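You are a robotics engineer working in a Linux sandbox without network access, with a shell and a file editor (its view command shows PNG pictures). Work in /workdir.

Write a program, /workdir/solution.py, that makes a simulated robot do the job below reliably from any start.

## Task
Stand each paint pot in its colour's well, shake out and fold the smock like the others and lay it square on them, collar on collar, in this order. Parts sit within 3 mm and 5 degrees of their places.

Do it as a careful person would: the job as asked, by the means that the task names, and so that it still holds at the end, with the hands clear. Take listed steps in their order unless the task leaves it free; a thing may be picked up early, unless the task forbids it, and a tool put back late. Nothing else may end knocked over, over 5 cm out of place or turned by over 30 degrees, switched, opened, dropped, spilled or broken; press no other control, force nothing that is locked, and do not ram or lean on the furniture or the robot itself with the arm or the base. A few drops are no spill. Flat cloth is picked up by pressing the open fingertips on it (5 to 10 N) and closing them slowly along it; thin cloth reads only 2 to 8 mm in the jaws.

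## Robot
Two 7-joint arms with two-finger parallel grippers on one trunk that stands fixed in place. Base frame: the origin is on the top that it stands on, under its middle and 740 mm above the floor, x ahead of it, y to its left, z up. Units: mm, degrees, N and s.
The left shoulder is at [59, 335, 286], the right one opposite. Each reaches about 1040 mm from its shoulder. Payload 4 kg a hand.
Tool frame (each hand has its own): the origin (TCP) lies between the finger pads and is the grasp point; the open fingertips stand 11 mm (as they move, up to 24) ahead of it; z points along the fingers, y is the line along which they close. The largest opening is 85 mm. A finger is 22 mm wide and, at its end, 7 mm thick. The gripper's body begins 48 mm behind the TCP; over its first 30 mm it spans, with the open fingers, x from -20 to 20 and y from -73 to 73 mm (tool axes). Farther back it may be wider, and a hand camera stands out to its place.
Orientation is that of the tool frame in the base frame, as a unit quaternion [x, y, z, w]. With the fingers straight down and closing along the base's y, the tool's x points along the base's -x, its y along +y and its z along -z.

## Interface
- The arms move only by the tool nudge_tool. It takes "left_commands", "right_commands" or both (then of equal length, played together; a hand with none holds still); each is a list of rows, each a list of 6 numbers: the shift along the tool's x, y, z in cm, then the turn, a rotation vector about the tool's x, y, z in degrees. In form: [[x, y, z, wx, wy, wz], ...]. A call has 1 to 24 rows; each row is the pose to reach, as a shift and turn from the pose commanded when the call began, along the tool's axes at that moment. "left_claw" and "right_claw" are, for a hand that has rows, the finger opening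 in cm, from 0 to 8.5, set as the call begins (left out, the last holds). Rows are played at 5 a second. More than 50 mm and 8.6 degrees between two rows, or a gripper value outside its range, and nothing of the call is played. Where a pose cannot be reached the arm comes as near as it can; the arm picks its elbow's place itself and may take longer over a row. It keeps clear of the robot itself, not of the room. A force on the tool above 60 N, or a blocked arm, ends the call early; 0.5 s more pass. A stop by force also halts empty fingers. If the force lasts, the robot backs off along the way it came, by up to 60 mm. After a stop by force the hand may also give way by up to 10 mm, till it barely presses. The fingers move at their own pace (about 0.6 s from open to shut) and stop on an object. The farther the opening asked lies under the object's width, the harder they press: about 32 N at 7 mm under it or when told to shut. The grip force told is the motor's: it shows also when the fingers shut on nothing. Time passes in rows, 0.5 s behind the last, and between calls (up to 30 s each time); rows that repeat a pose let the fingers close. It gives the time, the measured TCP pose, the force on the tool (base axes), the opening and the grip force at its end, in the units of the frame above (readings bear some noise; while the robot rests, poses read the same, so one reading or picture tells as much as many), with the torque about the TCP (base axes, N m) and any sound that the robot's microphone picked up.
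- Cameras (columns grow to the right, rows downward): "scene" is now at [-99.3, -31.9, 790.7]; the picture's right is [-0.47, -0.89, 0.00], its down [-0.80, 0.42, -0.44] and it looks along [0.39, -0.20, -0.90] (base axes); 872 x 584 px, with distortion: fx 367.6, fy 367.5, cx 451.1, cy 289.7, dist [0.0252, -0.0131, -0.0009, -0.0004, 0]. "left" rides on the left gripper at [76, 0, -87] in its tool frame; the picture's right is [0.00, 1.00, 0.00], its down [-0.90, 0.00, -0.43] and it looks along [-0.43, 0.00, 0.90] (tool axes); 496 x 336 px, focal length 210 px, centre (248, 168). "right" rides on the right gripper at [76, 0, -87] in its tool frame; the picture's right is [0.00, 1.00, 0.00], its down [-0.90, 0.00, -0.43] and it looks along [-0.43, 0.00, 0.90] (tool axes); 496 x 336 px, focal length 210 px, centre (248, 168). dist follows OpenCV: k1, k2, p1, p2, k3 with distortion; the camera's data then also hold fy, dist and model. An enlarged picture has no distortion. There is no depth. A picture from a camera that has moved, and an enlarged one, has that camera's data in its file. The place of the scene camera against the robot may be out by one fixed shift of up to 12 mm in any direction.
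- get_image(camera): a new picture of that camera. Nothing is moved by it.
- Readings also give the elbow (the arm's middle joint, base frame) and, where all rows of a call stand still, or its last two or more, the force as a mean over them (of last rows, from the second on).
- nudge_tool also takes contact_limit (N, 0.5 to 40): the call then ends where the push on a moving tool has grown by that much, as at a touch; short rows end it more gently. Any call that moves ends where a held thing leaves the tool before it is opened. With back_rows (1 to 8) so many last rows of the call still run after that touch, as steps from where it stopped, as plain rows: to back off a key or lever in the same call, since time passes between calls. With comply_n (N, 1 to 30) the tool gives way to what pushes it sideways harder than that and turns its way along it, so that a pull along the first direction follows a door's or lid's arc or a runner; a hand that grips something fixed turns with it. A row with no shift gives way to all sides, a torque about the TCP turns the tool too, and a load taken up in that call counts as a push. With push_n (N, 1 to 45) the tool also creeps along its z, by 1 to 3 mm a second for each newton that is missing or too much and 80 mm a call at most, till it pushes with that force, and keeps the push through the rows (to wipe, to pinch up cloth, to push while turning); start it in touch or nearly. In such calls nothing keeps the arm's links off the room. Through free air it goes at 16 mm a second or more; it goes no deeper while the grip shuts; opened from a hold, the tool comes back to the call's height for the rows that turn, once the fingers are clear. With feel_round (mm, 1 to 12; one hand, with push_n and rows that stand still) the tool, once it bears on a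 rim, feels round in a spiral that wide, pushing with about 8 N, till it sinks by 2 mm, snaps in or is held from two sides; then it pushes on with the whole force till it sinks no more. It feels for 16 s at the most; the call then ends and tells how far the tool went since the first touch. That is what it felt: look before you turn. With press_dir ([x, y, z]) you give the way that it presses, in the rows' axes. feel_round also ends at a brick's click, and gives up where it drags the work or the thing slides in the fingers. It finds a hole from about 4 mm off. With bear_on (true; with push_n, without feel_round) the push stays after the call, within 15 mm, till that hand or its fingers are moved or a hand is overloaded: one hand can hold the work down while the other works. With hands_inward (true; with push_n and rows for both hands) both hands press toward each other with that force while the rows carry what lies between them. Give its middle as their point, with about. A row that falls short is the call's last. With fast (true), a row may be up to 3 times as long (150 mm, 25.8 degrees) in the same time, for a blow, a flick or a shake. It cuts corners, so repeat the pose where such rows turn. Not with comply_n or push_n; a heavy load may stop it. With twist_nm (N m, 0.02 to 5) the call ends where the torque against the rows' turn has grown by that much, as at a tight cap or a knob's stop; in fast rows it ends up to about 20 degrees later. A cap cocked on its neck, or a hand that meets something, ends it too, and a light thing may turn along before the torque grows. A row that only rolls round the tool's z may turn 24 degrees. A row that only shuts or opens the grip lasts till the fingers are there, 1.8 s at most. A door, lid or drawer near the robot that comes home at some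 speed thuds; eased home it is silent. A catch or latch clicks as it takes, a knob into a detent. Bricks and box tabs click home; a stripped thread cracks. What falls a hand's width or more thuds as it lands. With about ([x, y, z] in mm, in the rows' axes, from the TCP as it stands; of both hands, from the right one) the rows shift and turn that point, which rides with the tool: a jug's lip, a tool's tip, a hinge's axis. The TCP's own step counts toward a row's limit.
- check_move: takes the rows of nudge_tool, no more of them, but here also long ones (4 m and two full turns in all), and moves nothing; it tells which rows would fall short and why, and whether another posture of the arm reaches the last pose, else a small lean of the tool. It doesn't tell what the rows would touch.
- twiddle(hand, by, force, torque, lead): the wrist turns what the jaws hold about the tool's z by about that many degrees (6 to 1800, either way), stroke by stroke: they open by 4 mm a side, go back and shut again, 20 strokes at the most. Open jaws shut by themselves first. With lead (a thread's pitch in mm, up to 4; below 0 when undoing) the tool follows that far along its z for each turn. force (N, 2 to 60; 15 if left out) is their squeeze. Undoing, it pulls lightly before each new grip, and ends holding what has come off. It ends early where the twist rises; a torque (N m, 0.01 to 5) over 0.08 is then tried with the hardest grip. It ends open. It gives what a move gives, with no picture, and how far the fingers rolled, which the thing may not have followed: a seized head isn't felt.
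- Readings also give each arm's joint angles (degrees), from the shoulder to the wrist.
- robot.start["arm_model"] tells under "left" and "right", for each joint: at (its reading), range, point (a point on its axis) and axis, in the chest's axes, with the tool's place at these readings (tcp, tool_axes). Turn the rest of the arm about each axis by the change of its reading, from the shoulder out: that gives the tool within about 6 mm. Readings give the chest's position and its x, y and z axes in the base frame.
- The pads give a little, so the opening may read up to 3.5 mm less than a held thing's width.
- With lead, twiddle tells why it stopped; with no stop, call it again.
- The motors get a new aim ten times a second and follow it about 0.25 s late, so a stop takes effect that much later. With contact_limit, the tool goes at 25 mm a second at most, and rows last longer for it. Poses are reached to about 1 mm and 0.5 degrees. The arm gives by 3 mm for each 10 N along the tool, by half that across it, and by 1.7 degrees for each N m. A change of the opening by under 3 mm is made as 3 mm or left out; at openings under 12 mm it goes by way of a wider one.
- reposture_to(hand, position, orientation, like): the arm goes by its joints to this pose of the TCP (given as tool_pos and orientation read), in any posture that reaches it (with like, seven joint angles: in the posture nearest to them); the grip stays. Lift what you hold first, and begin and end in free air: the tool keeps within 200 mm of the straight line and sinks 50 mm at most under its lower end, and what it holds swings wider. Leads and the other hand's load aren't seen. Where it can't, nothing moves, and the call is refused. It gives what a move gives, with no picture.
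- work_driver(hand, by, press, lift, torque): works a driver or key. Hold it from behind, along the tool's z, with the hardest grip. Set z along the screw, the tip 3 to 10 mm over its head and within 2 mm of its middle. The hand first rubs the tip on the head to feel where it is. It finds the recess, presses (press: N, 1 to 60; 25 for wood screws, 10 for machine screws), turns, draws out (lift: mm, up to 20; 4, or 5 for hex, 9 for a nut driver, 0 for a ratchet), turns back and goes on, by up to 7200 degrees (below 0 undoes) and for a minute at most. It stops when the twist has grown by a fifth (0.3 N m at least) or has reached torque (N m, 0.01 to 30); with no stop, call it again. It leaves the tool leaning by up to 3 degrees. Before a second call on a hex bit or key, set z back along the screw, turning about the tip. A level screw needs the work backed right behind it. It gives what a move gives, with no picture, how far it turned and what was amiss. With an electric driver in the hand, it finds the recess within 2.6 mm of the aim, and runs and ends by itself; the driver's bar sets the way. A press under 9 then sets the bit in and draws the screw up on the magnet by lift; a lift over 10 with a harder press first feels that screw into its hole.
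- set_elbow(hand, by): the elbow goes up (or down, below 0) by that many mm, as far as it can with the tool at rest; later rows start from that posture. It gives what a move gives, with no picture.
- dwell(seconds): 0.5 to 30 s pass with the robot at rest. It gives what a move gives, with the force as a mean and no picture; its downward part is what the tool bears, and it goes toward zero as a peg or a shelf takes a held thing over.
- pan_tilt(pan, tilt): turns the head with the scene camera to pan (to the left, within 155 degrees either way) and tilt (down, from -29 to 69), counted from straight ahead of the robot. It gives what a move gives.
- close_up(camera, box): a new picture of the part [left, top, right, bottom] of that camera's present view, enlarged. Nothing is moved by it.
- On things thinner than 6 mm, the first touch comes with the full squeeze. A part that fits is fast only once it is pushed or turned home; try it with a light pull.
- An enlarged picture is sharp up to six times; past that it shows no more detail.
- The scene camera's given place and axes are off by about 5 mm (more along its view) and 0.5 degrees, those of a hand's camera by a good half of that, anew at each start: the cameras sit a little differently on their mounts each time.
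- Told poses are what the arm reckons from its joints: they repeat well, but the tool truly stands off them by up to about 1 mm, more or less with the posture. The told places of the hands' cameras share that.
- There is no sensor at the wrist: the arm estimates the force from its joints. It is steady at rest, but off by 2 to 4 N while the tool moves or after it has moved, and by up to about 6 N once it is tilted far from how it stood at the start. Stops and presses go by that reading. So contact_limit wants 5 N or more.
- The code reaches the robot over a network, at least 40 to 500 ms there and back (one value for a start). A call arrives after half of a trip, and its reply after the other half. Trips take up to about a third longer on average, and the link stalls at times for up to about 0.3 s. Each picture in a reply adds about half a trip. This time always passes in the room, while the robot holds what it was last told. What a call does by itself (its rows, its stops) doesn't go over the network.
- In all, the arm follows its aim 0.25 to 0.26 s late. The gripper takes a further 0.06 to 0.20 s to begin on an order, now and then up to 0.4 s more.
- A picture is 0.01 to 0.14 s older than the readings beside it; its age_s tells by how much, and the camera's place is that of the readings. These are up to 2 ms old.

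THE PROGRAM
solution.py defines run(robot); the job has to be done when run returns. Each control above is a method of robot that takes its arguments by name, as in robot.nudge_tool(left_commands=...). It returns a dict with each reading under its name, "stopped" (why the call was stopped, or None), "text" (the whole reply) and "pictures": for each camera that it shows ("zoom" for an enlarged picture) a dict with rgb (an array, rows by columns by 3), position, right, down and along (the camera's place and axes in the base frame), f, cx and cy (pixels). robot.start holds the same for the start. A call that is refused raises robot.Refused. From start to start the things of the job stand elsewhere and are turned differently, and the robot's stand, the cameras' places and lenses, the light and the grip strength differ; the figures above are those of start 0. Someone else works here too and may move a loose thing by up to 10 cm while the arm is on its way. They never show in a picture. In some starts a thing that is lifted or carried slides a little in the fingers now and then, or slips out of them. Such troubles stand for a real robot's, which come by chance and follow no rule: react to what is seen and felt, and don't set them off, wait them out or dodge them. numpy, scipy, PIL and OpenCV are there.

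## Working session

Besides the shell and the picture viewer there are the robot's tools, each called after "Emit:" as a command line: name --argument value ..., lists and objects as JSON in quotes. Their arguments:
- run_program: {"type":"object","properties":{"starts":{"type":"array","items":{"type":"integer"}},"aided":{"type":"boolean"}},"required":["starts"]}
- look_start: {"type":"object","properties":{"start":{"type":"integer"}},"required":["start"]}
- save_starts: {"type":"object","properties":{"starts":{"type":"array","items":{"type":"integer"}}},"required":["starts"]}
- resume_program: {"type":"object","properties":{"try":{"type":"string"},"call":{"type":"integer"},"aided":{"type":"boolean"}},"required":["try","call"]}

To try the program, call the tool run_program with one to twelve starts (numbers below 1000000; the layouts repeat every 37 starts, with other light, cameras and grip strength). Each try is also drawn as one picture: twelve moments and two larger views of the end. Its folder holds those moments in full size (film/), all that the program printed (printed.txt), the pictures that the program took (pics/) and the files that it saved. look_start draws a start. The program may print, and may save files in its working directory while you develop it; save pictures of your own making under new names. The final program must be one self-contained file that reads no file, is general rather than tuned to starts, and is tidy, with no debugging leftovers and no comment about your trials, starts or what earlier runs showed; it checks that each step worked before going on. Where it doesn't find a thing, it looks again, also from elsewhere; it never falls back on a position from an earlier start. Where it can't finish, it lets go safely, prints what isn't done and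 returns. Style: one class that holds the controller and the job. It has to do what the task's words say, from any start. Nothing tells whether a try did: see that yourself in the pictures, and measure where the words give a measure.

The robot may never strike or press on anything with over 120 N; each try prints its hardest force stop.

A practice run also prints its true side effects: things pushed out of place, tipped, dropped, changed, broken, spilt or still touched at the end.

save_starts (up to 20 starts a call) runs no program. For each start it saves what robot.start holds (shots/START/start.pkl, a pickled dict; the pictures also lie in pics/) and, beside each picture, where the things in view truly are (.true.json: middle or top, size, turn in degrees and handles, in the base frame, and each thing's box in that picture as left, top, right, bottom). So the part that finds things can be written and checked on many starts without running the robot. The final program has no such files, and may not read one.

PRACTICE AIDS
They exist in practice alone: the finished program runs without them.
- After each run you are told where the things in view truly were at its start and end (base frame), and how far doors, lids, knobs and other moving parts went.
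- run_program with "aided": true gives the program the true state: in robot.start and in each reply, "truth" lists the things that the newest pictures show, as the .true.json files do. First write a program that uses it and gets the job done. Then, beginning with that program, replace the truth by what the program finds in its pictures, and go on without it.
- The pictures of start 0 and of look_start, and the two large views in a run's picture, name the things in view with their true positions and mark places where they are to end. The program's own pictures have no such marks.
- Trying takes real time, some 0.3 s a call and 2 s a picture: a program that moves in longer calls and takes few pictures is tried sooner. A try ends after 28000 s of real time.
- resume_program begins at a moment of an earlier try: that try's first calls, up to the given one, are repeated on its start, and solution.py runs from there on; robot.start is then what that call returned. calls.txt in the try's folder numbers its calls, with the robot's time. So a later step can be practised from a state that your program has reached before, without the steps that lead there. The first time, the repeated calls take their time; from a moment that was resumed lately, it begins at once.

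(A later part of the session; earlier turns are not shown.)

View /workdir/dev/v.jpg

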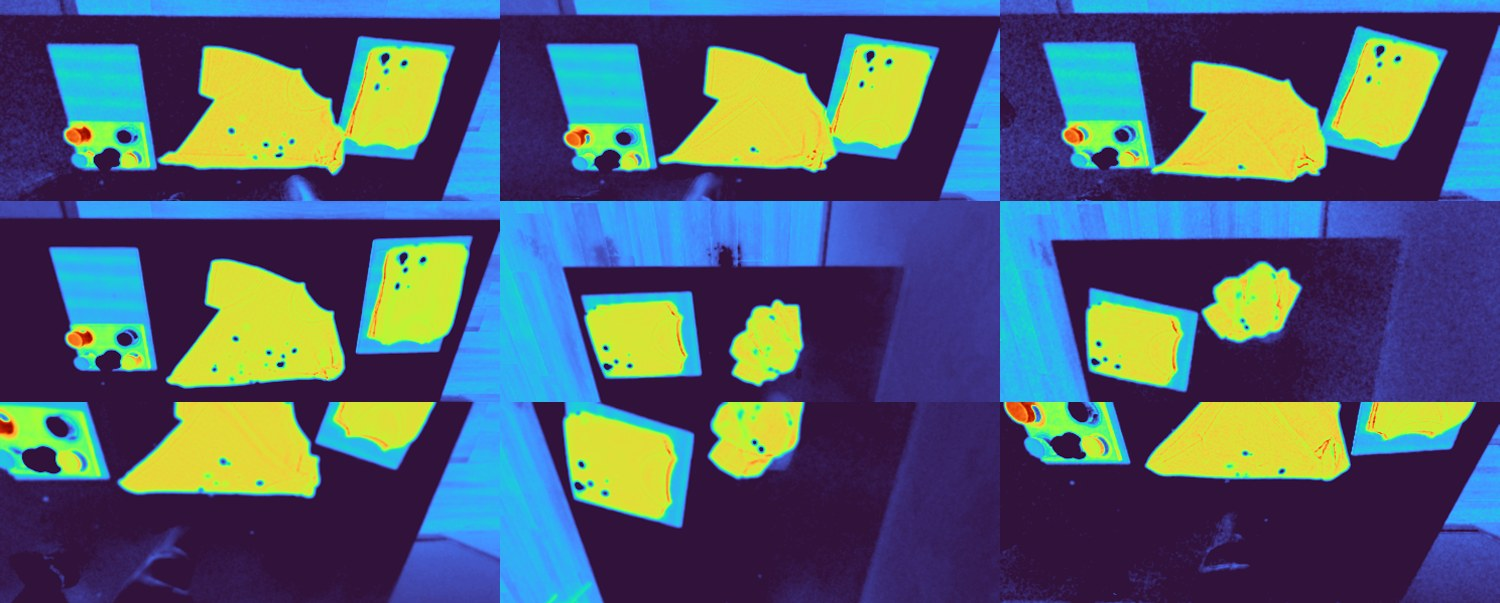

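```bash
cd /workdir; ls; wc -l src/*.py; cat src/a_head.py
```

```text
dev
pics
runs
shots
solution.py
src
start0
  278 src/a_head.py
  252 src/b_core.py
  351 src/c_pots.py
  171 src/d_cloth.py
    3 src/z_note.py
 1055 total
"""Stand the paint pots in their wells, then shake out, fold and stack the smock.

Lengths are in mm and angles in degrees, in the robot's base frame. A hand pose is
[x, y, z, yaw, lean x, lean y]: the point of the shut fingertips, the heading of the
camera side with the fingers down, and the way the fingers then swing from the vertical.
"""
import itertools

import cv2
import numpy as np
from scipy.optimize import least_squares
from scipy.spatial.transform import Rotation

HANDS = ('left', 'right')
OTHER = {'left': 'right', 'right': 'left'}

# The robot
UPPER_ARM, FOREARM, WRIST_TO_TIP, TCP_TO_TIP, PAD_TO_TIP = 421, 314, 334, 24, 12
CAMERA_FROM_TIP = np.array([76., 0., -111.])
CLEAR_ROWS = 0.57   # share of a hand camera's rows that the fingers never cover

# The pots and their holder
COLOURS = ('red', 'orange', 'green', 'blue', 'black')
POT_RADIUS, POT_HEIGHT, LID_RADIUS, LID_HEIGHT = 17.5, 45, 18.7, 10.5
HOLE_RADIUS, RING_RADIUS, BOARD_TOP, WELL_FLOOR, HOLDER_TOP = 18.2, 24, 9, 17.5, 27
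PAD_HEIGHT = 39     # where the pads grip a standing pot, over its foot
CARRY_HEIGHT = 105

# The smocks. Points on one are given from the middle of its hem: to the side, then toward the collar.
HALF_OUTLINE = np.array([[0, 0], [160, 0], [158, 255], [190, 228], [245, 300], [140, 373], [52, 422], [0, 412]])
FOLDED, PILE_TOP = np.array([189, 229]), 51


def heading(angle):
    return np.array([np.cos(np.radians(angle)), np.sin(np.radians(angle))])


def bearing(vector):
    return np.degrees(np.arctan2(vector[1], vector[0]))


def wrap(angle):
    return (angle + 180) % 360 - 180


def across(vector):
    return np.array([-vector[1], vector[0]])


def norm(vector):
    return np.linalg.norm(vector, axis=-1)


def placed(points, frame):
    """Plane points from a frame [x, y, heading], whose second axis has that heading, in the base frame."""
    return frame[:2] + np.asarray(points) @ [heading(frame[2] - 90), heading(frame[2])]


def local(points, frame):
    return (points - frame[:2]) @ np.array([heading(frame[2] - 90), heading(frame[2])]).T


def pose(point, z, yaw, lean=(0, 0)):
    return np.array([point[0], point[1], z, yaw, lean[0], lean[1]], float)


def swing(lean):
    return Rotation.from_rotvec([lean[1], -lean[0], 0], degrees=True).as_matrix()


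def axes(p):
    """The tool's axes at a pose, as the columns of a matrix."""
    c, s = heading(p[3])
    return swing(p[4:]) @ np.array([[c, s, 0], [s, -c, 0], [0, 0, -1]])


def pose_of(tip, frame):
    """The pose with these tool axes and this fingertip point."""
    flat = norm(frame[:2, 2])
    lean = frame[:2, 2] / max(flat, 1e-9) * np.degrees(np.arctan2(flat, -frame[2, 2]))
    return pose(tip, tip[2], bearing(swing(lean).T @ frame[:, 0]), lean)


def lifted(points, z):
    points = np.asarray(points, float)
    return np.concatenate([points, np.full(points.shape[:-1] + (1,), float(z))], -1)


def project(picture, points):
    """Pixel places of points in space; far outside the picture for those it can't show."""
    rays = np.asarray(points, float) - picture['position']
    depth = np.maximum(rays @ picture['along'], 1e-3)
    x, y = rays @ picture['right'] / depth, rays @ picture['down'] / depth
    r2 = np.minimum(x * x + y * y, 3)
    k1, k2, p1, p2, k3 = picture.get('dist', np.zeros(5))
    gain = 1 + k1 * r2 + k2 * r2 ** 2 + k3 * r2 ** 3
    x, y = np.clip(x, -5, 5), np.clip(y, -5, 5)
    x, y = x * gain + 2 * p1 * x * y + p2 * (r2 + 2 * x * x), y * gain + p1 * (r2 + 2 * y * y) + 2 * p2 * x * y
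    return np.stack([picture['cx'] + picture['f'] * x, picture['cy'] + picture.get('fy', picture['f']) * y], -1)


def sample(picture, points):
    """Colours at a grid of points in space, with the table's colour as 1; NaN where unseen."""
    uv = project(picture, points).astype(np.float32)
    return cv2.remap(picture['tones'], uv[..., 0], uv[..., 1], cv2.INTER_LINEAR,
                     borderMode=cv2.BORDER_CONSTANT, borderValue=(np.nan,) * 3)


def grid(centre, reach, step):
    """A square grid of plane points; x grows with the row and y with the column."""
    line = np.arange(-reach, reach + step / 2, step)
    return np.stack(np.meshgrid(centre[0] + line, centre[1] + line, indexing='ij'), -1)


def coloured(tones, name):
    """Mask of the samples that have a material's colour."""
    r, g, b = np.moveaxis(tones, -1, 0)
    if name == 'red':
        return (g < 0.5 * r) & (b < 0.55 * r) & (b > 0.7 * g) & (r > 0.35)
    if name == 'orange':
        return (g < 0.64 * r) & (b < 0.34 * r) & (b < 0.68 * g) & (r > 0.45)
    if name == 'green':
        return (r < 0.82 * g) & (b < 0.8 * g) & (g > 0.2)
    if name == 'blue':
        return (r < 0.72 * b) & (g < 0.76 * b) & (b > 0.35)
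    if name == 'black':
        return (r < 0.58) & (g < 0.48) & (b < 0.52) & (np.ptp(tones, axis=-1) < 0.16)
    if name == 'beech':
        return (g > 0.53 * r) & (g < 0.72 * r) & (b >= 0.34 * r) & (b < 0.58 * r) & (r > 0.7)
    if name == 'wood':
        return (g > 0.53 * r) & (g < 0.88 * r) & (b >= 0.34 * r) & (b < 0.78 * r)
    if name == 'cloth':
        return (g >= 0.62 * r) & (g < 0.95 * r) & (b < 0.42 * r) & (b < 0.52 * g) & (r > 0.3)
    return (abs(r - g) < 0.04 * g) & (abs(b - g) < 0.08 * g) & (g > 0.45)


def disc(radius):
    line = np.arange(-int(radius), int(radius) + 1)
    return (np.hypot(line[:, None], line) <= radius).astype(np.uint8)


def tidy(mask, close, opening):
    """Bridges gaps and drops specks of these radii (in cells)."""
    mask = cv2.morphologyEx(mask.astype(np.uint8), cv2.MORPH_CLOSE, disc(close))
    return cv2.morphologyEx(mask, cv2.MORPH_OPEN, disc(opening)) > 0


def blobs(mask):
    """The connected parts of a mask, with their holes filled, the largest first."""
    outlines = cv2.findContours(mask.astype(np.uint8), cv2.RETR_EXTERNAL, cv2.CHAIN_APPROX_NONE)[0]
    outlines = sorted(outlines, key=cv2.contourArea, reverse=True)[:8]
    return [cv2.drawContours(np.zeros(mask.shape, np.uint8), [o], 0, 1, -1) > 0 for o in outlines]


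def rim(mask):
    return mask & (cv2.erode(mask.astype(np.uint8), disc(1)) == 0)


def climb(score, starts, steps, halvings=4):
    """The best of some rows of parameters, improved in ever smaller steps, and its score."""
    starts = np.asarray(starts, float)
    best = starts[score(starts).argmax()]
    moves = np.array(list(itertools.product((0, -1, 1), repeat=len(best)))) * steps
    for _ in range(60):
        scores = score(best + moves)
        best = best + moves[scores.argmax()]
        if scores.argmax() == 0:
            moves, halvings = moves / 2, halvings - 1
            if halvings < 0:
                break
    return best, scores.max()


def contrast(picture, points, normals, palest=np.inf):
    """How clearly the picture shows an edge along each row of points in space, where the inside isn't too pale."""
    steps = [norm(np.log((sample(picture, points + gap * normals) + 0.05)
                         / (sample(picture, points - gap * normals) + 0.05))) for gap in (0.4, 1, 2.5)]
    inside = sample(picture, points - 1.5 * normals).min(-1) < palest
    return (inside * np.tanh(np.nan_to_num(steps) * 1.5)).mean((0, 2))


def fit_circle(picture, guess, reach, radii, free_height=False):
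    """Middle and contrast of level circles about one point within reach of a guess."""
    normals = np.tile(lifted(heading(np.arange(0, 360, 7.5)).T, 0), (len(radii), 1))
    outline = np.repeat(radii, 48)[:, None] * normals
    return climb(lambda middles: contrast(picture, middles[:, None] + outline, normals),
                 lifted(grid(guess, reach, 1).reshape(-1, 2), guess[2]), [0.5, 0.5, 4 * free_height])


def fit_held_pot(picture, foot, frame):
    """Shift (along x and z of a frame) from its expected foot, and contrast, of a pot that is gripped along y."""
    lid, base = (lifted(heading(angles).T, 0) for angles in (np.r_[130:231:5], np.r_[-50:51:5]))
    outline = np.vstack([LID_RADIUS * lid + [0, 0, POT_HEIGHT - 0.5], POT_RADIUS * base + [0, 0, 0.5]]) @ frame.T
    normals = np.vstack([lid, base]) @ frame.T

    def score(shifts):
        points = foot + (shifts @ frame[:, ::2].T)[:, None] + outline
        return contrast(picture, points, normals, 0.6) - abs(shifts) @ [1 / 100, 1 / 45]

    return climb(score, list(itertools.product(range(-9, 10), range(-14, 10))), [0.5, 0.5])


def fit_lying_pot(picture, guess):
    """Middle, heading of the lid and contrast of a lying pot that is seen from above."""
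    along = np.linspace(-POT_HEIGHT / 2 + 2, POT_HEIGHT / 2 - 1.5, 16)
    radii = np.where(along > POT_HEIGHT / 2 - LID_HEIGHT, LID_RADIUS, POT_RADIUS)
    arc = heading(np.linspace(25, 155, 8)).T
    outline = np.vstack([np.c_[along, side * radii, 0 * along + 2, np.tile([0, side, 0], (16, 1))] for side in (-1, 1)]
                        + [np.c_[np.full(8, end * POT_HEIGHT / 2), radius * arc, np.tile([end, 0, 0], (8, 1))]
                           for end, radius in ((-1, POT_RADIUS - 1), (1, LID_RADIUS - 1))])

    def score(pots):
        turns = Rotation.from_euler('z', pots[:, 3:], degrees=True).as_matrix().transpose(0, 2, 1)
        return contrast(picture, pots[:, None, :3] + outline[:, :3] @ turns, outline[:, 3:] @ turns)

    starts = [[*point, LID_RADIUS, angle] for point in grid(guess, 6, 3).reshape(-1, 2) for angle in range(0, 180, 9)]
    first = climb(score, starts, [1, 1, 3, 3])
    return max(first, climb(score, [first[0] + [0, 0, 0, 180]], [1, 1, 3, 3]), key=lambda fit: fit[1])


def smock_distance(points):
    """How far points in a smock's own frame lie outside (or, below 0, inside) its flat outline."""
    points = np.stack([abs(points[..., 0]), points[..., 1]], -1)[..., None, :]
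    starts, edges = HALF_OUTLINE[:-1], np.diff(HALF_OUTLINE, axis=0)
    offsets = points - starts
    shares = np.clip((offsets * edges).sum(-1) / (edges ** 2).sum(-1), 0, 1)
    rising = offsets[..., 1] / np.where(edges[:, 1], edges[:, 1], 1e-9)
    crossings = ((rising >= 0) & (rising < 1) & (rising * edges[:, 0] > offsets[..., 0])).sum(-1)
    return norm(offsets - shares[..., None] * edges).min(-1) * (1 - 2 * (crossings % 2))


def mirrored(points, offset, angle):
    """Plane points mirrored in the line that lies this far along a heading, and their distance past it."""
    normal = np.moveaxis(heading(angle), 0, -1)
    past = (points * normal).sum(-1) - offset
    return points - 2 * past[..., None] * normal, past


def fit_smock(outline, creases):
    """Fits a smock with one fold to outline points; gives its frame, the fold (offset, heading) and the misfit."""
    middle = outline.mean(0)
    outline = outline[::max(1, len(outline) // 110)] - middle
    distances = smock_distance(grid((0, 230), 600, 3)).astype(np.float32)

    def score(shapes):
        x, y, turn, offset, angle = shapes.T[..., None]
        images, past = mirrored(outline, offset, angle)
        c, s = heading(turn)
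        layers = []
        for dx, dy in ((p[..., 0] - x, p[..., 1] - y) for p in (outline, images)):
            row, column = (((600 + d) / 3).astype(np.float32) for d in (dx * s - dy * c, dx * c + dy * s))
            layers.append(cv2.remap(distances, column, row, cv2.INTER_LINEAR, borderMode=cv2.BORDER_REPLICATE))
        return -np.minimum(abs(np.maximum(np.minimum(*layers), past)), 22).mean(-1)

    fits = []
    for offset, angle in creases:
        offset -= middle @ heading(angle)
        for sector in range(0, 360, 60):
            starts = [[*(heading(angle) * (offset - depth) + heading(angle + 90) * aside), turn, offset, angle]
                      for turn in range(sector, sector + 60, 6) for depth in range(0, 240, 15) for aside in range(-60, 61, 20)]
            fits.append(climb(score, starts, [6, 6, 3, 4, 2], 2))
    (x, y, turn, offset, angle), fit = max(fits, key=lambda fit: fit[1])
    return np.r_[middle + [x, y] - 230 * heading(turn), turn], (offset + middle @ heading(angle), angle), -fit


def long_sides(cells):
    """The three longest straight sides of a patch's hull, each as offset and outward heading."""
    hull = cv2.approxPolyDP(cv2.convexHull(cells.astype(np.float32)), 10, True)[:, 0].astype(float)
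    sides = sorted(zip(hull, np.roll(hull, -1, 0)), key=lambda side: -norm(side[1] - side[0]))[:3]
    angles = [bearing(b - a) + 90 * np.sign(across(b - a) @ (a - cells.mean(0))) for a, b in sides]
    return [(a @ heading(angle), angle) for (a, _), angle in zip(sides, angles)]


def outline_of(points, known, cloth):
    """The points round a patch, but for those where it goes on out of sight."""
    row, column = cv2.findContours(cloth.astype(np.uint8), cv2.RETR_EXTERNAL, cv2.CHAIN_APPROX_NONE)[0][0][:, 0, ::-1].T
    clear = cv2.erode(known.astype(np.uint8), disc(2))[row, column] > 0
    return points[row[clear], column[clear]]
```

```bash
cd /workdir; cat src/b_core.py; cat src/z_note.py; cat dev/trace.py; cat dev/build.py
```

```text
class Job:
    """The controller and the job."""

    def __init__(self, robot):
        self.robot = robot
        self.state = robot.start
        chest = np.array(self.state['chest position'])
        models = self.state['arm_model']
        self.shoulder = {h: chest + [*models[h]['point'][0][:2], models[h]['point'][1][2]] for h in HANDS}
        self.handed = {h: np.sign(models[h]['axis'][0][2]) for h in HANDS}
        self.table_colour = {}
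        self.mount_error = {}
        self.scene_shift = np.zeros(3)
        self.last_hand, self.lid_width = 'right', 2 * LID_RADIUS
        self.forward = self.leftward = self.far = self.left = None
        self.wells, self.pots, self.seated = {}, {}, set()
        self.pile = self.smock = None
        self.blocked = []

    # ---------------------------------------------------------------- arms

    def call(self, control, **arguments):
        reply = getattr(self.robot, control)(**arguments)
        if 'left_tool_pos' in reply:
            self.state = reply
        return reply

    def where(self, hand):
        frame = Rotation.from_quat(self.state[hand + '_orientation']).as_matrix()
        return pose_of(np.array(self.state[hand + '_tool_pos']) + TCP_TO_TIP * frame[:, 2], frame)

    def width(self, hand):
        return self.state[hand + '_grip_width']

    def posture(self, hand, p):
        """Elbow, wrist and the wrist's bend and roll at a pose, with the elbow at its highest."""
        fingers = axes(p)[:, 2]
        wrist = p[:3] - WRIST_TO_TIP * fingers
        span = wrist - self.shoulder[hand]
        length = np.clip(norm(span), UPPER_ARM - FOREARM + 1, UPPER_ARM + FOREARM - 1)
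        corner = np.arccos((UPPER_ARM ** 2 + length ** 2 - FOREARM ** 2) / (2 * UPPER_ARM * length))
        rise = np.arctan2(span[2], norm(span[:2])) + corner
        elbow = self.shoulder[hand] + UPPER_ARM * np.r_[np.cos(rise) * heading(bearing(span)), np.sin(rise)]
        bend = np.degrees(np.arccos(np.clip(fingers @ (wrist - elbow) / norm(wrist - elbow), -1, 1)))
        return elbow, wrist, bend, wrap(p[3] - bearing(span))

    def in_reach(self, hand, p):
        elbow, wrist, bend, _ = self.posture(hand, p)
        span = wrist - self.shoulder[hand]
        apart = norm(wrist[:2] - self.shoulder[OTHER[hand]][:2]) > 200 and norm(wrist[:2]) > 90
        return 268 < norm(span) < 705 and norm(span[:2]) > 200 and bend < 111 and apart

    def reachable(self, hand, p):
        """The pose, leaned toward or away from the shoulder by as little as brings it in reach."""
        outward = heading(bearing(p[:2] - self.shoulder[hand][:2]))
        frame = axes(p)
        for angle in sorted(range(-50, 86, 2), key=abs):
            leaned = pose_of(p[:3], swing(outward * angle) @ frame)
            if self.in_reach(hand, leaned):
                return leaned
        return p

    def between(self, hand, a, b, share):
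        """A pose on the way from a to b; the wrist turns the way that stays inside its range."""
        roll = [self.posture(hand, p)[3] for p in (a, b)]
        swept = wrap((b[3] - roll[1]) - (a[3] - roll[0]))
        step = b - a
        step[3] = roll[1] - roll[0] + swept
        return a + share * step

    def rows(self, ways, step, turn):
        """Poses of equal number for the hands, through their waypoints, in steps that the arm takes."""
        path = [{h: self.where(h) for h in ways}]

        def steps(goals, slack):
            first, last = path[-1], {h: self.reachable(h, p) for h, p in goals.items()}
            count = max(1, int(np.ceil(max(self.stride(first[h], last[h], step, turn) for h in ways) - slack)))
            return [{h: self.between(h, first[h], last[h], (i + 1) / count) for h in ways} for i in range(count)]

        for waypoints in zip(*ways.values()):
            for marks in steps(dict(zip(ways, waypoints)), 0):
                path += steps(marks, 0.05)
        return {h: [row[h] for row in path[1:]] for h in ways}

    @staticmethod
    def stride(a, b, step, turn):
        first, second = axes(a), axes(b)
        shift = norm(b[:3] - a[:3] - TCP_TO_TIP * (second[:, 2] - first[:, 2]))
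        angle = np.degrees(np.arccos(np.clip((np.trace(first.T @ second) - 1) / 2, -1, 1)))
        return max(shift / step, angle / turn)

    def play(self, paths, claws=None, **options):
        """Plays poses as rows; returns why the robot stopped, if it did."""
        for first in range(0, len(next(iter(paths.values()))), 24):
            arguments = dict(options)
            for hand, path in paths.items():
                here = self.where(hand)
                frame = axes(here)
                arguments[hand + '_commands'] = [
                    [*(frame.T @ (p[:3] - here[:3] - TCP_TO_TIP * (axes(p)[:, 2] - frame[:, 2])) / 10).tolist(),
                     *Rotation.from_matrix(frame.T @ axes(p)).as_rotvec(degrees=True).tolist()]
                    for p in path[first:first + 24]]
                if claws and hand in claws:
                    arguments[hand + '_claw'] = claws[hand] / 10
            try:
                stopped = self.call('nudge_tool', **arguments)['stopped']
            except self.robot.Refused as refusal:
                stopped = str(refusal)
            if stopped:
                return stopped
        return None

    def move(self, ways, claws=None, step=44, turn=7.5, rest=0, **options):
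        """Takes hands through waypoints; true if they arrive."""
        ways = {h: [w] if isinstance(w, np.ndarray) else w for h, w in ways.items()}
        paths = {h: path + path[-1:] * rest for h, path in self.rows(ways, step, turn).items()}
        if self.play(paths, claws, **options):
            return False
        return all(self.stride(self.where(h), path[-1], 12, 4) < 1 for h, path in paths.items())

    def grip(self, claws, rows=1, **options):
        arguments = {h + '_commands': [[0] * 6] * rows for h in claws}
        arguments.update({h + '_claw': width / 10 for h, width in claws.items() if width is not None})
        return self.call('nudge_tool', **arguments, **options)

    def raise_elbow(self, hand):
        """Brings back an elbow that has drifted to the side, where it could meet a wall."""
        if norm(self.posture(hand, self.where(hand))[0] - self.state[hand + '_elbow']) > 90:
            try:
                self.call('set_elbow', hand=hand, by=250)
            except self.robot.Refused:
                pass

    def travel(self, hand, goal, claw=None, height=130):
        """Takes one hand to a pose, over the things on the table."""
        here = self.where(hand)
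        way = [goal]
        if norm(goal[:2] - here[:2]) > 15 or abs(wrap(goal[3] - here[3])) > 15:
            way = [pose(p, height, p[3], p[4:]) for p in (here, goal) if p[2] < height - 5] + way
        self.raise_elbow(hand)
        return self.move({hand: way}, None if claw is None else {hand: claw})

    def rest_pose(self, hand):
        """Where a hand waits: high over the table, clear of the pots and of the wall on the left."""
        base = self.shoulder[hand][:2]
        middle = self.holder() @ self.leftward
        side = min(middle + 380, self.left - 150) if hand == 'left' else middle - 420
        offset = np.clip(side - base @ self.leftward, *((-60, 300) if hand == 'left' else (-300, 0)))
        point = base + self.spot(np.sqrt(420 ** 2 - offset ** 2), offset)
        return pose(point, 330, bearing(point - base))

    def park(self, hand):
        goal = self.rest_pose(hand)
        if norm(self.where(hand)[:3] - goal[:3]) > 40 and not self.travel(hand, goal, 85):
            self.unwind(hand)

    def unwind(self, hand):
        """Goes by the joints to the rest pose, with the elbow up and the wrist in mid range."""
        goal = self.rest_pose(hand)
        elbow, wrist, bend, _ = self.posture(hand, goal)
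        slope = np.degrees(np.arccos((elbow - self.shoulder[hand])[2] / UPPER_ARM))
        joints = [self.handed[hand] * goal[3], slope, 0, 180 - bend - slope, 0, bend, 0]
        try:
            self.call('reposture_to', hand=hand, position=(goal[:3] + [0, 0, TCP_TO_TIP]).tolist(),
                      orientation=Rotation.from_matrix(axes(goal)).as_quat().tolist(), like=list(map(float, joints)))
        except self.robot.Refused:
            self.travel(hand, goal)

    # ---------------------------------------------------------------- cameras

    def camera_pose(self, hand, point, height, yaw, pitch=0):
        """The pose that puts a hand's camera at this height over a point."""
        p = pose(point, height, yaw, heading(yaw) * pitch)
        for _ in range(3):
            p[:3] = np.r_[point, height] - axes(p) @ CAMERA_FROM_TIP
            p = self.reachable(hand, p)
        return p

    def view_pose(self, hand, point, height, yaw):
        """A pose whose camera, at this height, has a point in the middle of its free view."""
        p = self.camera_pose(hand, point[:2], height, yaw, 5)
        for _ in range(2):
            sight = axes(p) @ [-0.16, 0, 1]
            p = self.camera_pose(hand, point[:2] + sight[:2] / sight[2] * (height - point[2]), height, yaw, 5)
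        return p

    def corrected(self, picture, error):
        """A hand camera's picture with the error of its mount (shift, turn; camera axes) taken out."""
        frame = np.array([picture[k] for k in ('right', 'down', 'along')]).T
        right, down, along = (frame @ Rotation.from_rotvec(error[3:], degrees=True).as_matrix()).T
        return dict(picture, position=picture['position'] + frame @ error[:3], right=right, down=down, along=along)

    def prepared(self, camera, picture, whole):
        """Adds a picture's colours as shares of the table's, which takes out the light and the cast."""
        rgb = cv2.GaussianBlur(picture['rgb'].astype(np.float32), (0, 0), 0.7)
        if whole:
            points = grid((200, -100), 900, 15)
            bare = norm(points - [150, -100]) < 450 if self.far is None else self.on_table(points, 20)
            seen = sample(dict(picture, tones=rgb), lifted(points, 0))[bare]
            r, g, b = seen.T
            seen = seen[(r < 1.14 * g) & (r > 0.75 * g) & (b > 0.68 * g) & (b < 1.1 * g) & (g > 70)]
            if len(seen) > 60 or camera not in self.table_colour:
                self.table_colour[camera] = np.median(seen if len(seen) else rgb.reshape(-1, 3), 0)
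        picture = dict(picture, tones=rgb / self.table_colour[camera])
        if camera == 'scene':
            return dict(picture, position=picture['position'] + self.scene_shift)
        return self.corrected(picture, self.mount_error[camera]) if camera in self.mount_error else picture

    def look(self, camera):
        picture = self.prepared(camera, self.call('get_image', camera=camera)['pictures'][camera], True)
        if camera != 'scene':
            picture['tones'][int(CLEAR_ROWS * len(picture['tones'])):] = np.nan
        return picture

    def enlarge(self, camera, picture, point, reach):
        """A close-up of what lies within reach of a point that the picture shows."""
        corners = project(picture, lifted(grid(point, reach, 2 * reach), point[2])).reshape(-1, 2)
        size = picture['tones'].shape[1::-1]
        low = np.clip(corners.min(0), 0, np.subtract(size, 24))
        box = [*low, *np.clip(corners.max(0), low + 24, size)]
        reply = self.call('close_up', camera=camera, box=[int(x) for x in box])
        return self.prepared(camera, reply['pictures']['zoom'], False)

    # ---------------------------------------------------------------- the table

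    def on_table(self, points, margin=0):
        """Which plane points lie between the robot and the table's far edge."""
        ahead = points @ self.forward
        return (ahead > self.far - 760) & (ahead < self.far - margin)

    def spot(self, ahead, aside):
        """The plane point with these coordinates along the table's axes."""
        return ahead * self.forward + aside * self.leftward

    def find_table(self, picture):
        """Finds the table's far edge and its axes; true if a long straight edge shows."""
        points = grid((200, -150), 1100, 4)
        tones = sample(picture, lifted(points, 0))
        top = np.any(blobs(tidy(coloured(tones, 'table'), 2, 4))[:2], 0)
        inside = cv2.erode(np.isfinite(tones[..., 0]).astype(np.uint8), disc(4)) > 0
        border = points[rim(top) & inside]
        best = 0
        for angle in np.arange(-60, 60, 0.25):
            counts, steps = np.histogram(border @ heading(angle), np.arange(250, 1000, 3))
            counts = np.convolve(counts, [1, 2, 1], 'same')
            if counts.max() > best:
                best, self.forward, self.far = counts.max(), heading(angle), steps[counts.argmax()] + 3.5
        self.leftward = across(self.forward)
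        bare = tidy(coloured(tones, 'table'), 1, 6) & self.on_table(points, 30)
        self.left = np.percentile(points[bare] @ self.leftward, 99.5) if bare.any() else 0
        return best > 100

    def note(self, *things):
        pass
import time, pickle, os
np.set_printoptions(precision=1, suppress=True, linewidth=220)
def log(*a, **k):
    with open('log.txt', 'a') as f: print(*a, file=f)
class Traced(Job):
    n = 0; truth = None; quiet = False; t0 = time.time()
    def __init__(s, robot):
        if 'arm_model' not in robot.start:
            robot.start['arm_model'] = pickle.load(open('/workdir/shots/1/start.pkl', 'rb'))['arm_model']
        s.truth = robot.start.get('truth')
        super().__init__(robot)
    def call(s, control, **k):
        t = time.time()
        try: o = super().call(control, **k)
        except s.robot.Refused as e:
            log(f'[-] {control} REFUSED {e}', flush=True); raise
        s.n += 1
        if o.get('truth'): s.truth = o['truth']
        msg = f'[{s.n}] {control} {k.get("camera", "")} real={time.time()-t:.1f}/{time.time()-s.t0:.0f}'
        if 'left_tool_pos' in o:
            msg += f' t={o["t"]} {o["stopped"] or ""} ' + ' '.join(f'{a}={v}' for a, v in k.items() if 'commands' not in a and a not in ('position', 'orientation', 'like'))
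            for h in HANDS:
                if h+'_commands' in k or k.get('hand') == h:
                    msg += f'\n      {h[0].upper()} n={len(k.get(h+"_commands", []))} {s.where(h)} w={o[h+"_grip_width"]} F={o[h+"_wrist_force"]} q={[round(x) for x in o[h+"_joint angles"]]}'
            extra = [l for l in o['text'].split('\n') if l.split(':')[0] not in o and l != o['stopped']]
            if extra: msg += '\n      ' + ' | '.join(extra)
        elif control == 'check_move': msg += ' ' + o['text']
        log(msg)
        return o
    def move(s, ways, *a, **k):
        ok = super().move(ways, *a, **k)
        if not ok: log('   SHORT', {h: (w if isinstance(w, np.ndarray) else w[-1]) for h, w in ways.items()}, flush=True)
        return ok
    def note(s, *things): log('NOTE', *things)
    def keep(s, name, picture, **more):
        p = {k: v for k, v in picture.items() if k != 'tones'}
        p.update(more, truth=s.truth, table=dict(s.table_colour), state={k: v for k, v in s.state.items() if k != 'pictures'})
        pickle.dump(p, open(f'{s.n:03d}_{name}.pkl', 'wb'))
    def memo(s):
        pickle.dump({k: v for k, v in s.__dict__.items() if k not in ('robot', 'state', 'truth')}, open(f'memo_{s.n:03d}.pkl', 'wb'))
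    def recall(s, path):
        s.__dict__.update(pickle.load(open(path, 'rb')))
import sys, glob
src=''.join(open(f).read() for f in sorted(glob.glob('/workdir/src/*.py')))
open('/workdir/dev/job.py','w').write(src)
if len(sys.argv)>1:
    if sys.argv[1]=='final': open('/workdir/solution.py','w').write(src)
    else: open('/workdir/solution.py','w').write(src+'\n'+open('/workdir/dev/trace.py').read()+'\n'+open(sys.argv[1]).read())
```

```bash
cd /workdir; cat src/d_cloth.py; cat dev/c1.py; ls dev
```

```text
    # ---------------------------------------------------------------- finding the smocks

    def overlook(self, point, height=560, yaw=0):
        """A close view of what lies round a point, from straight above with the right hand's camera."""
        self.park('left')
        self.travel('right', self.view_pose('right', np.r_[point, 0], height, bearing(self.forward) + yaw), 85, 200)
        return self.look('right')

    def cloth_patches(self, picture, height):
        """Plane points, where the picture shows the table off the pile, and the patches of cloth there."""
        points = grid(picture['position'], 520, 3)
        tones = sample(picture, lifted(points, height))
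        known = np.isfinite(tones[..., 0]) & self.on_table(points, 2)
        if self.pile is not None:
            known &= (abs(local(points, self.pile)) > FOLDED / 2 + 28).any(-1)
        cloth = tidy(tidy(coloured(tones, 'cloth') & known, 0, 1), 2, 1)
        return points, known, [patch for patch in blobs(cloth) if patch.sum() > 250]

    def find_pile(self):
        """Finds the pile's middle and the heading of its collars; true if found."""
        for aside in (-730, -560, -880):
            self.pile = None
            picture = self.overlook(self.holder() + self.spot(80, aside), yaw=-90)
            points, _, patches = self.cloth_patches(picture, PILE_TOP)
            for patch in patches:
                middle, size, angle = cv2.minAreaRect(points[patch].astype(np.float32))
                if patch.sum() * 9 > 0.85 * np.prod(size) and norm(np.sort(size) - FOLDED - 10) < 45:
                    self.pile = np.r_[middle, angle + 90 * (size[1] > size[0])]
                    self.keep('pile', picture, pile=self.pile)
                    return True
        return False

    def bench(self):
        """The free stretch of table between the pots and the pile: its left and right end and its depth."""
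        corners = placed(grid((0, 0), 1, 2).reshape(-1, 2) * (FOLDED / 2 + 20), self.pile)
        depth = self.far - self.shoulder['right'][:2] @ self.forward - 88
        return self.holder() @ self.leftward - 105, (corners @ self.leftward).max(), depth

    def find_smock(self):
        """The loose smock as plane points, known cells and its cells, from straight above; None if not found."""
        left, right, _ = self.bench()
        bench = self.spot(self.far - 210, (left + right) / 2)
        for point in (self.smock, bench, self.pile[:2] - 300 * self.forward, bench - 300 * self.forward):
            for _ in range(3):
                behind = abs(wrap(bearing(point - self.shoulder['right'][:2]) - bearing(self.forward))) > 70
                picture = self.overlook(point, yaw=-90 * behind)
                points, known, patches = self.cloth_patches(picture, 8)
                if not patches:
                    break
                self.smock = points[patches[0]].mean(0)
                if norm(self.smock - point) < 90:
                    self.keep('smock', picture, pile=self.pile, far=self.far, forward=self.forward)
                    return points, known, patches[0]
                point = self.smock
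        return None

    # ---------------------------------------------------------------- handling cloth

    def pinch_pose(self, hand, point, closing):
        """Cost and pose for a pinch on the table with the jaws closing about along a heading."""
        best = (np.inf, None)
        for twist, side, pitch in itertools.product(range(-60, 61, 15), (90, -90), range(-32, 33, 8)):
            p = pose(point, 7, closing + twist + side, heading(closing + twist + side) * pitch)
            roll = abs(self.posture(hand, p)[3])
            if roll < 140 and self.in_reach(hand, p) and self.in_reach(hand, p + [0, 0, 40, 0, 0, 0]):
                cost = abs(twist) / 15 + abs(pitch) / 10 + roll / 200 + heading(p[3]) @ self.leftward / 2
                best = min(best, (cost, p), key=lambda option: option[0])
        return best

    def pinch(self, poses, opening):
        """Presses open fingertips on the cloth and shuts them; true if each hand has some."""
        for hand in poses:
            self.raise_elbow(hand)
        ways = {}
        for hand, p in poses.items():
            here = self.where(hand)
            ways[hand] = [pose(here, max(here[2], 130), here[3], here[4:]), pose(p, 130, p[3], p[4:]), p]
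        if not self.move(ways, dict.fromkeys(poses, opening)):
            return False
        for _ in range(4):
            self.grip(dict.fromkeys(poses), 3, push_n=7)
            if min(self.state[h + '_wrist_force'][2] for h in poses) > 4:
                break
        self.grip(dict.fromkeys(poses, 0), 2, push_n=7)
        return self.holds_cloth(*poses)

    def holds_cloth(self, *hands):
        return all(self.width(hand) > 0.9 for hand in hands)

    def release(self, hands, opening=30):
        """Lets the cloth go and lifts the hands off it."""
        self.grip(dict.fromkeys(hands, opening), 2)
        self.move({h: self.where(h) + [0, 0, 110, 0, 0, 0] for h in hands})

    def shake(self, hands):
        """Flaps what the hands hold to and fro."""
        swings = [np.r_[self.forward * 55, -25, 0, 0, 0], np.r_[self.forward * -25, 15, 0, 0, 0]]
        self.play({h: [self.where(h) + s for s in swings * 3] + [self.where(h)] * 5 for h in hands}, fast=True)

    def take_ends(self, points, cloth):
        """Lifts the smock by a tip, trails it on the table and takes the farthest tip as well; true if both are held."""
        left, right, _ = self.bench()
        cells = points[cloth]
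        tip = cells[norm(cells - cells.mean(0)).argmax()]
        tip = cells[norm(cells - tip) < 32].mean(0)
        cost, grip = self.pinch_pose('right', tip, bearing(tip - cells.mean(0)) + 90)
        if cost == np.inf or not self.pinch({'right': grip}, 45):
            return False
        base, along = self.shoulder['right'][:2], bearing(self.forward)
        start = self.spot(self.far - 90, left + 65)
        way = [pose(cells.mean(0), 300, grip[3])]
        for angle in np.linspace(bearing(cells.mean(0) - base), bearing(start - base), 4)[:-1]:
            way.append(pose(base + heading(angle) * np.clip(norm(cells.mean(0) - base), 380, 500), 620, angle))
        self.move({'right': way + [pose(start, 600, along - 30)]})
        self.move({'right': [pose(start, 400, along - 60), pose(self.spot(self.far - 150, left - 455), 200, along - 90)]})
        if not self.holds_cloth('right'):
            return False
        self.travel('left', self.view_pose('left', np.r_[self.spot(self.far - 140, left - 110), 0], 450, along - 90), 85)
        picture = self.look('left')
        self.keep('tail', picture, pile=self.pile, far=self.far, forward=self.forward)
        points, _, patches = self.cloth_patches(picture, 8)
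        if not patches:
            return False
        cells = points[patches[0]]
        tip = cells[norm(cells - self.where('right')[:2]).argmax()]
        tip = cells[norm(cells - tip) < 30].mean(0)
        cost, grip = self.pinch_pose('left', tip, along)
        return cost < np.inf and self.pinch({'left': grip}, 45)

    def carry(self, ahead, heights, span, middle, yaws):
        """Poses of both hands, this far apart along the table, at their places ahead and their heights."""
        ahead, heights = np.broadcast_to(ahead, 2), np.broadcast_to(heights, 2)
        return {h: pose(self.spot(self.far + ahead[i], middle + (0.5 - i) * span), heights[i], yaws[i])
                for i, h in enumerate(HANDS)}

    def follow(self, stations, **options):
        return self.move({h: [station[h] for station in stations] for h in HANDS}, **options)

    def shake_out(self, middle, rise, longest):
        """Lifts the smock past the table's edge, pulls it taut and shakes it; gives the span and yaws, or None."""
        first, second = (self.where(h) for h in HANDS)
        turn = wrap(bearing(self.leftward) - bearing(first[:2] - second[:2]))
        yaws = [first[3] + turn, second[3] + turn]
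        span = norm(first[:3] - second[:3]) - 15
        self.move({h: pose(p, max(p[2], 150), p[3]) for h, p in zip(HANDS, (first, second))})
        self.follow([self.carry(-60, 400 + rise, span, middle, yaws), self.carry(55, 420 + rise, span, middle, yaws)], rest=2)
        if not self.holds_cloth(*HANDS):
            return None
        self.follow([self.carry(55, 420 + rise, longest, middle, yaws)], step=6, contact_limit=5)
        span = norm(self.where('left')[:2] - self.where('right')[:2]) - 10
        self.follow([self.carry(55, 420 + rise, span, middle, yaws)])
        self.shake(HANDS)
        self.note('span', span)
        self.keep('hang', self.look('scene'))
        return (span, yaws) if self.holds_cloth(*HANDS) else None

    def lay_open(self):
        """Shakes out the smock that both hands hold and draws it in over the table's edge."""
        left, right, depth = self.bench()
        middle = left - 255
        held = self.shake_out(middle, np.zeros(2), 540)
        if held:
            span, yaws = held
            end = -min(depth, 360)
            short = min(span, left - right - 30)
            self.follow([self.carry(40, 230, span, middle, yaws), self.carry(-170, 200, span, middle, yaws),
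                         self.carry(end + 20, 70, span, middle, yaws),
                         self.carry(end, 14, short, min(middle + (span - short) / 2, left - 15 - short / 2), yaws)], step=35)
            self.smock = self.spot(self.far - 190, middle)
        self.release(HANDS)
def run(robot):
    j = Traced(robot)
    j.survey()
    for h in HANDS: j.unwind(h)
    if robot.start['t'] == 0:
        print('pots', j.stand_pots())
    for h in HANDS: j.park(h)
    j.memo()
    print('pile', j.find_pile(), j.pile, j.bench())
    j.smock = j.pile[:2] - 300 * j.forward
    points, known, cloth = j.find_smock()
    ok = j.take_ends(points, cloth)
    print('ends', ok); j.memo()
    if ok: j.lay_open()
    else: j.release(HANDS)
    j.find_smock(); j.grip({'right': None}); j.memo()
__pycache__
base.py
build.py
c1.py
callpic.py
data.py
e1.py
e10.py
e11.py
e12.py
e13.py
e14.py
e2.py
e3.py
e4.py
e5.py
e6.py
e7.py
e8.py
e9.py
geo.py
job.py
k.py
lib.py
mont.py
o.py
p1.py
p2.py
sheet0.jpg
sheet12.jpg
sheet24.jpg
t.py
t_fit.py
t_held.py
t_sat.py
t_scene.py
trace.py
v.jpg
v.png
v1.jpg
v2.jpg
```

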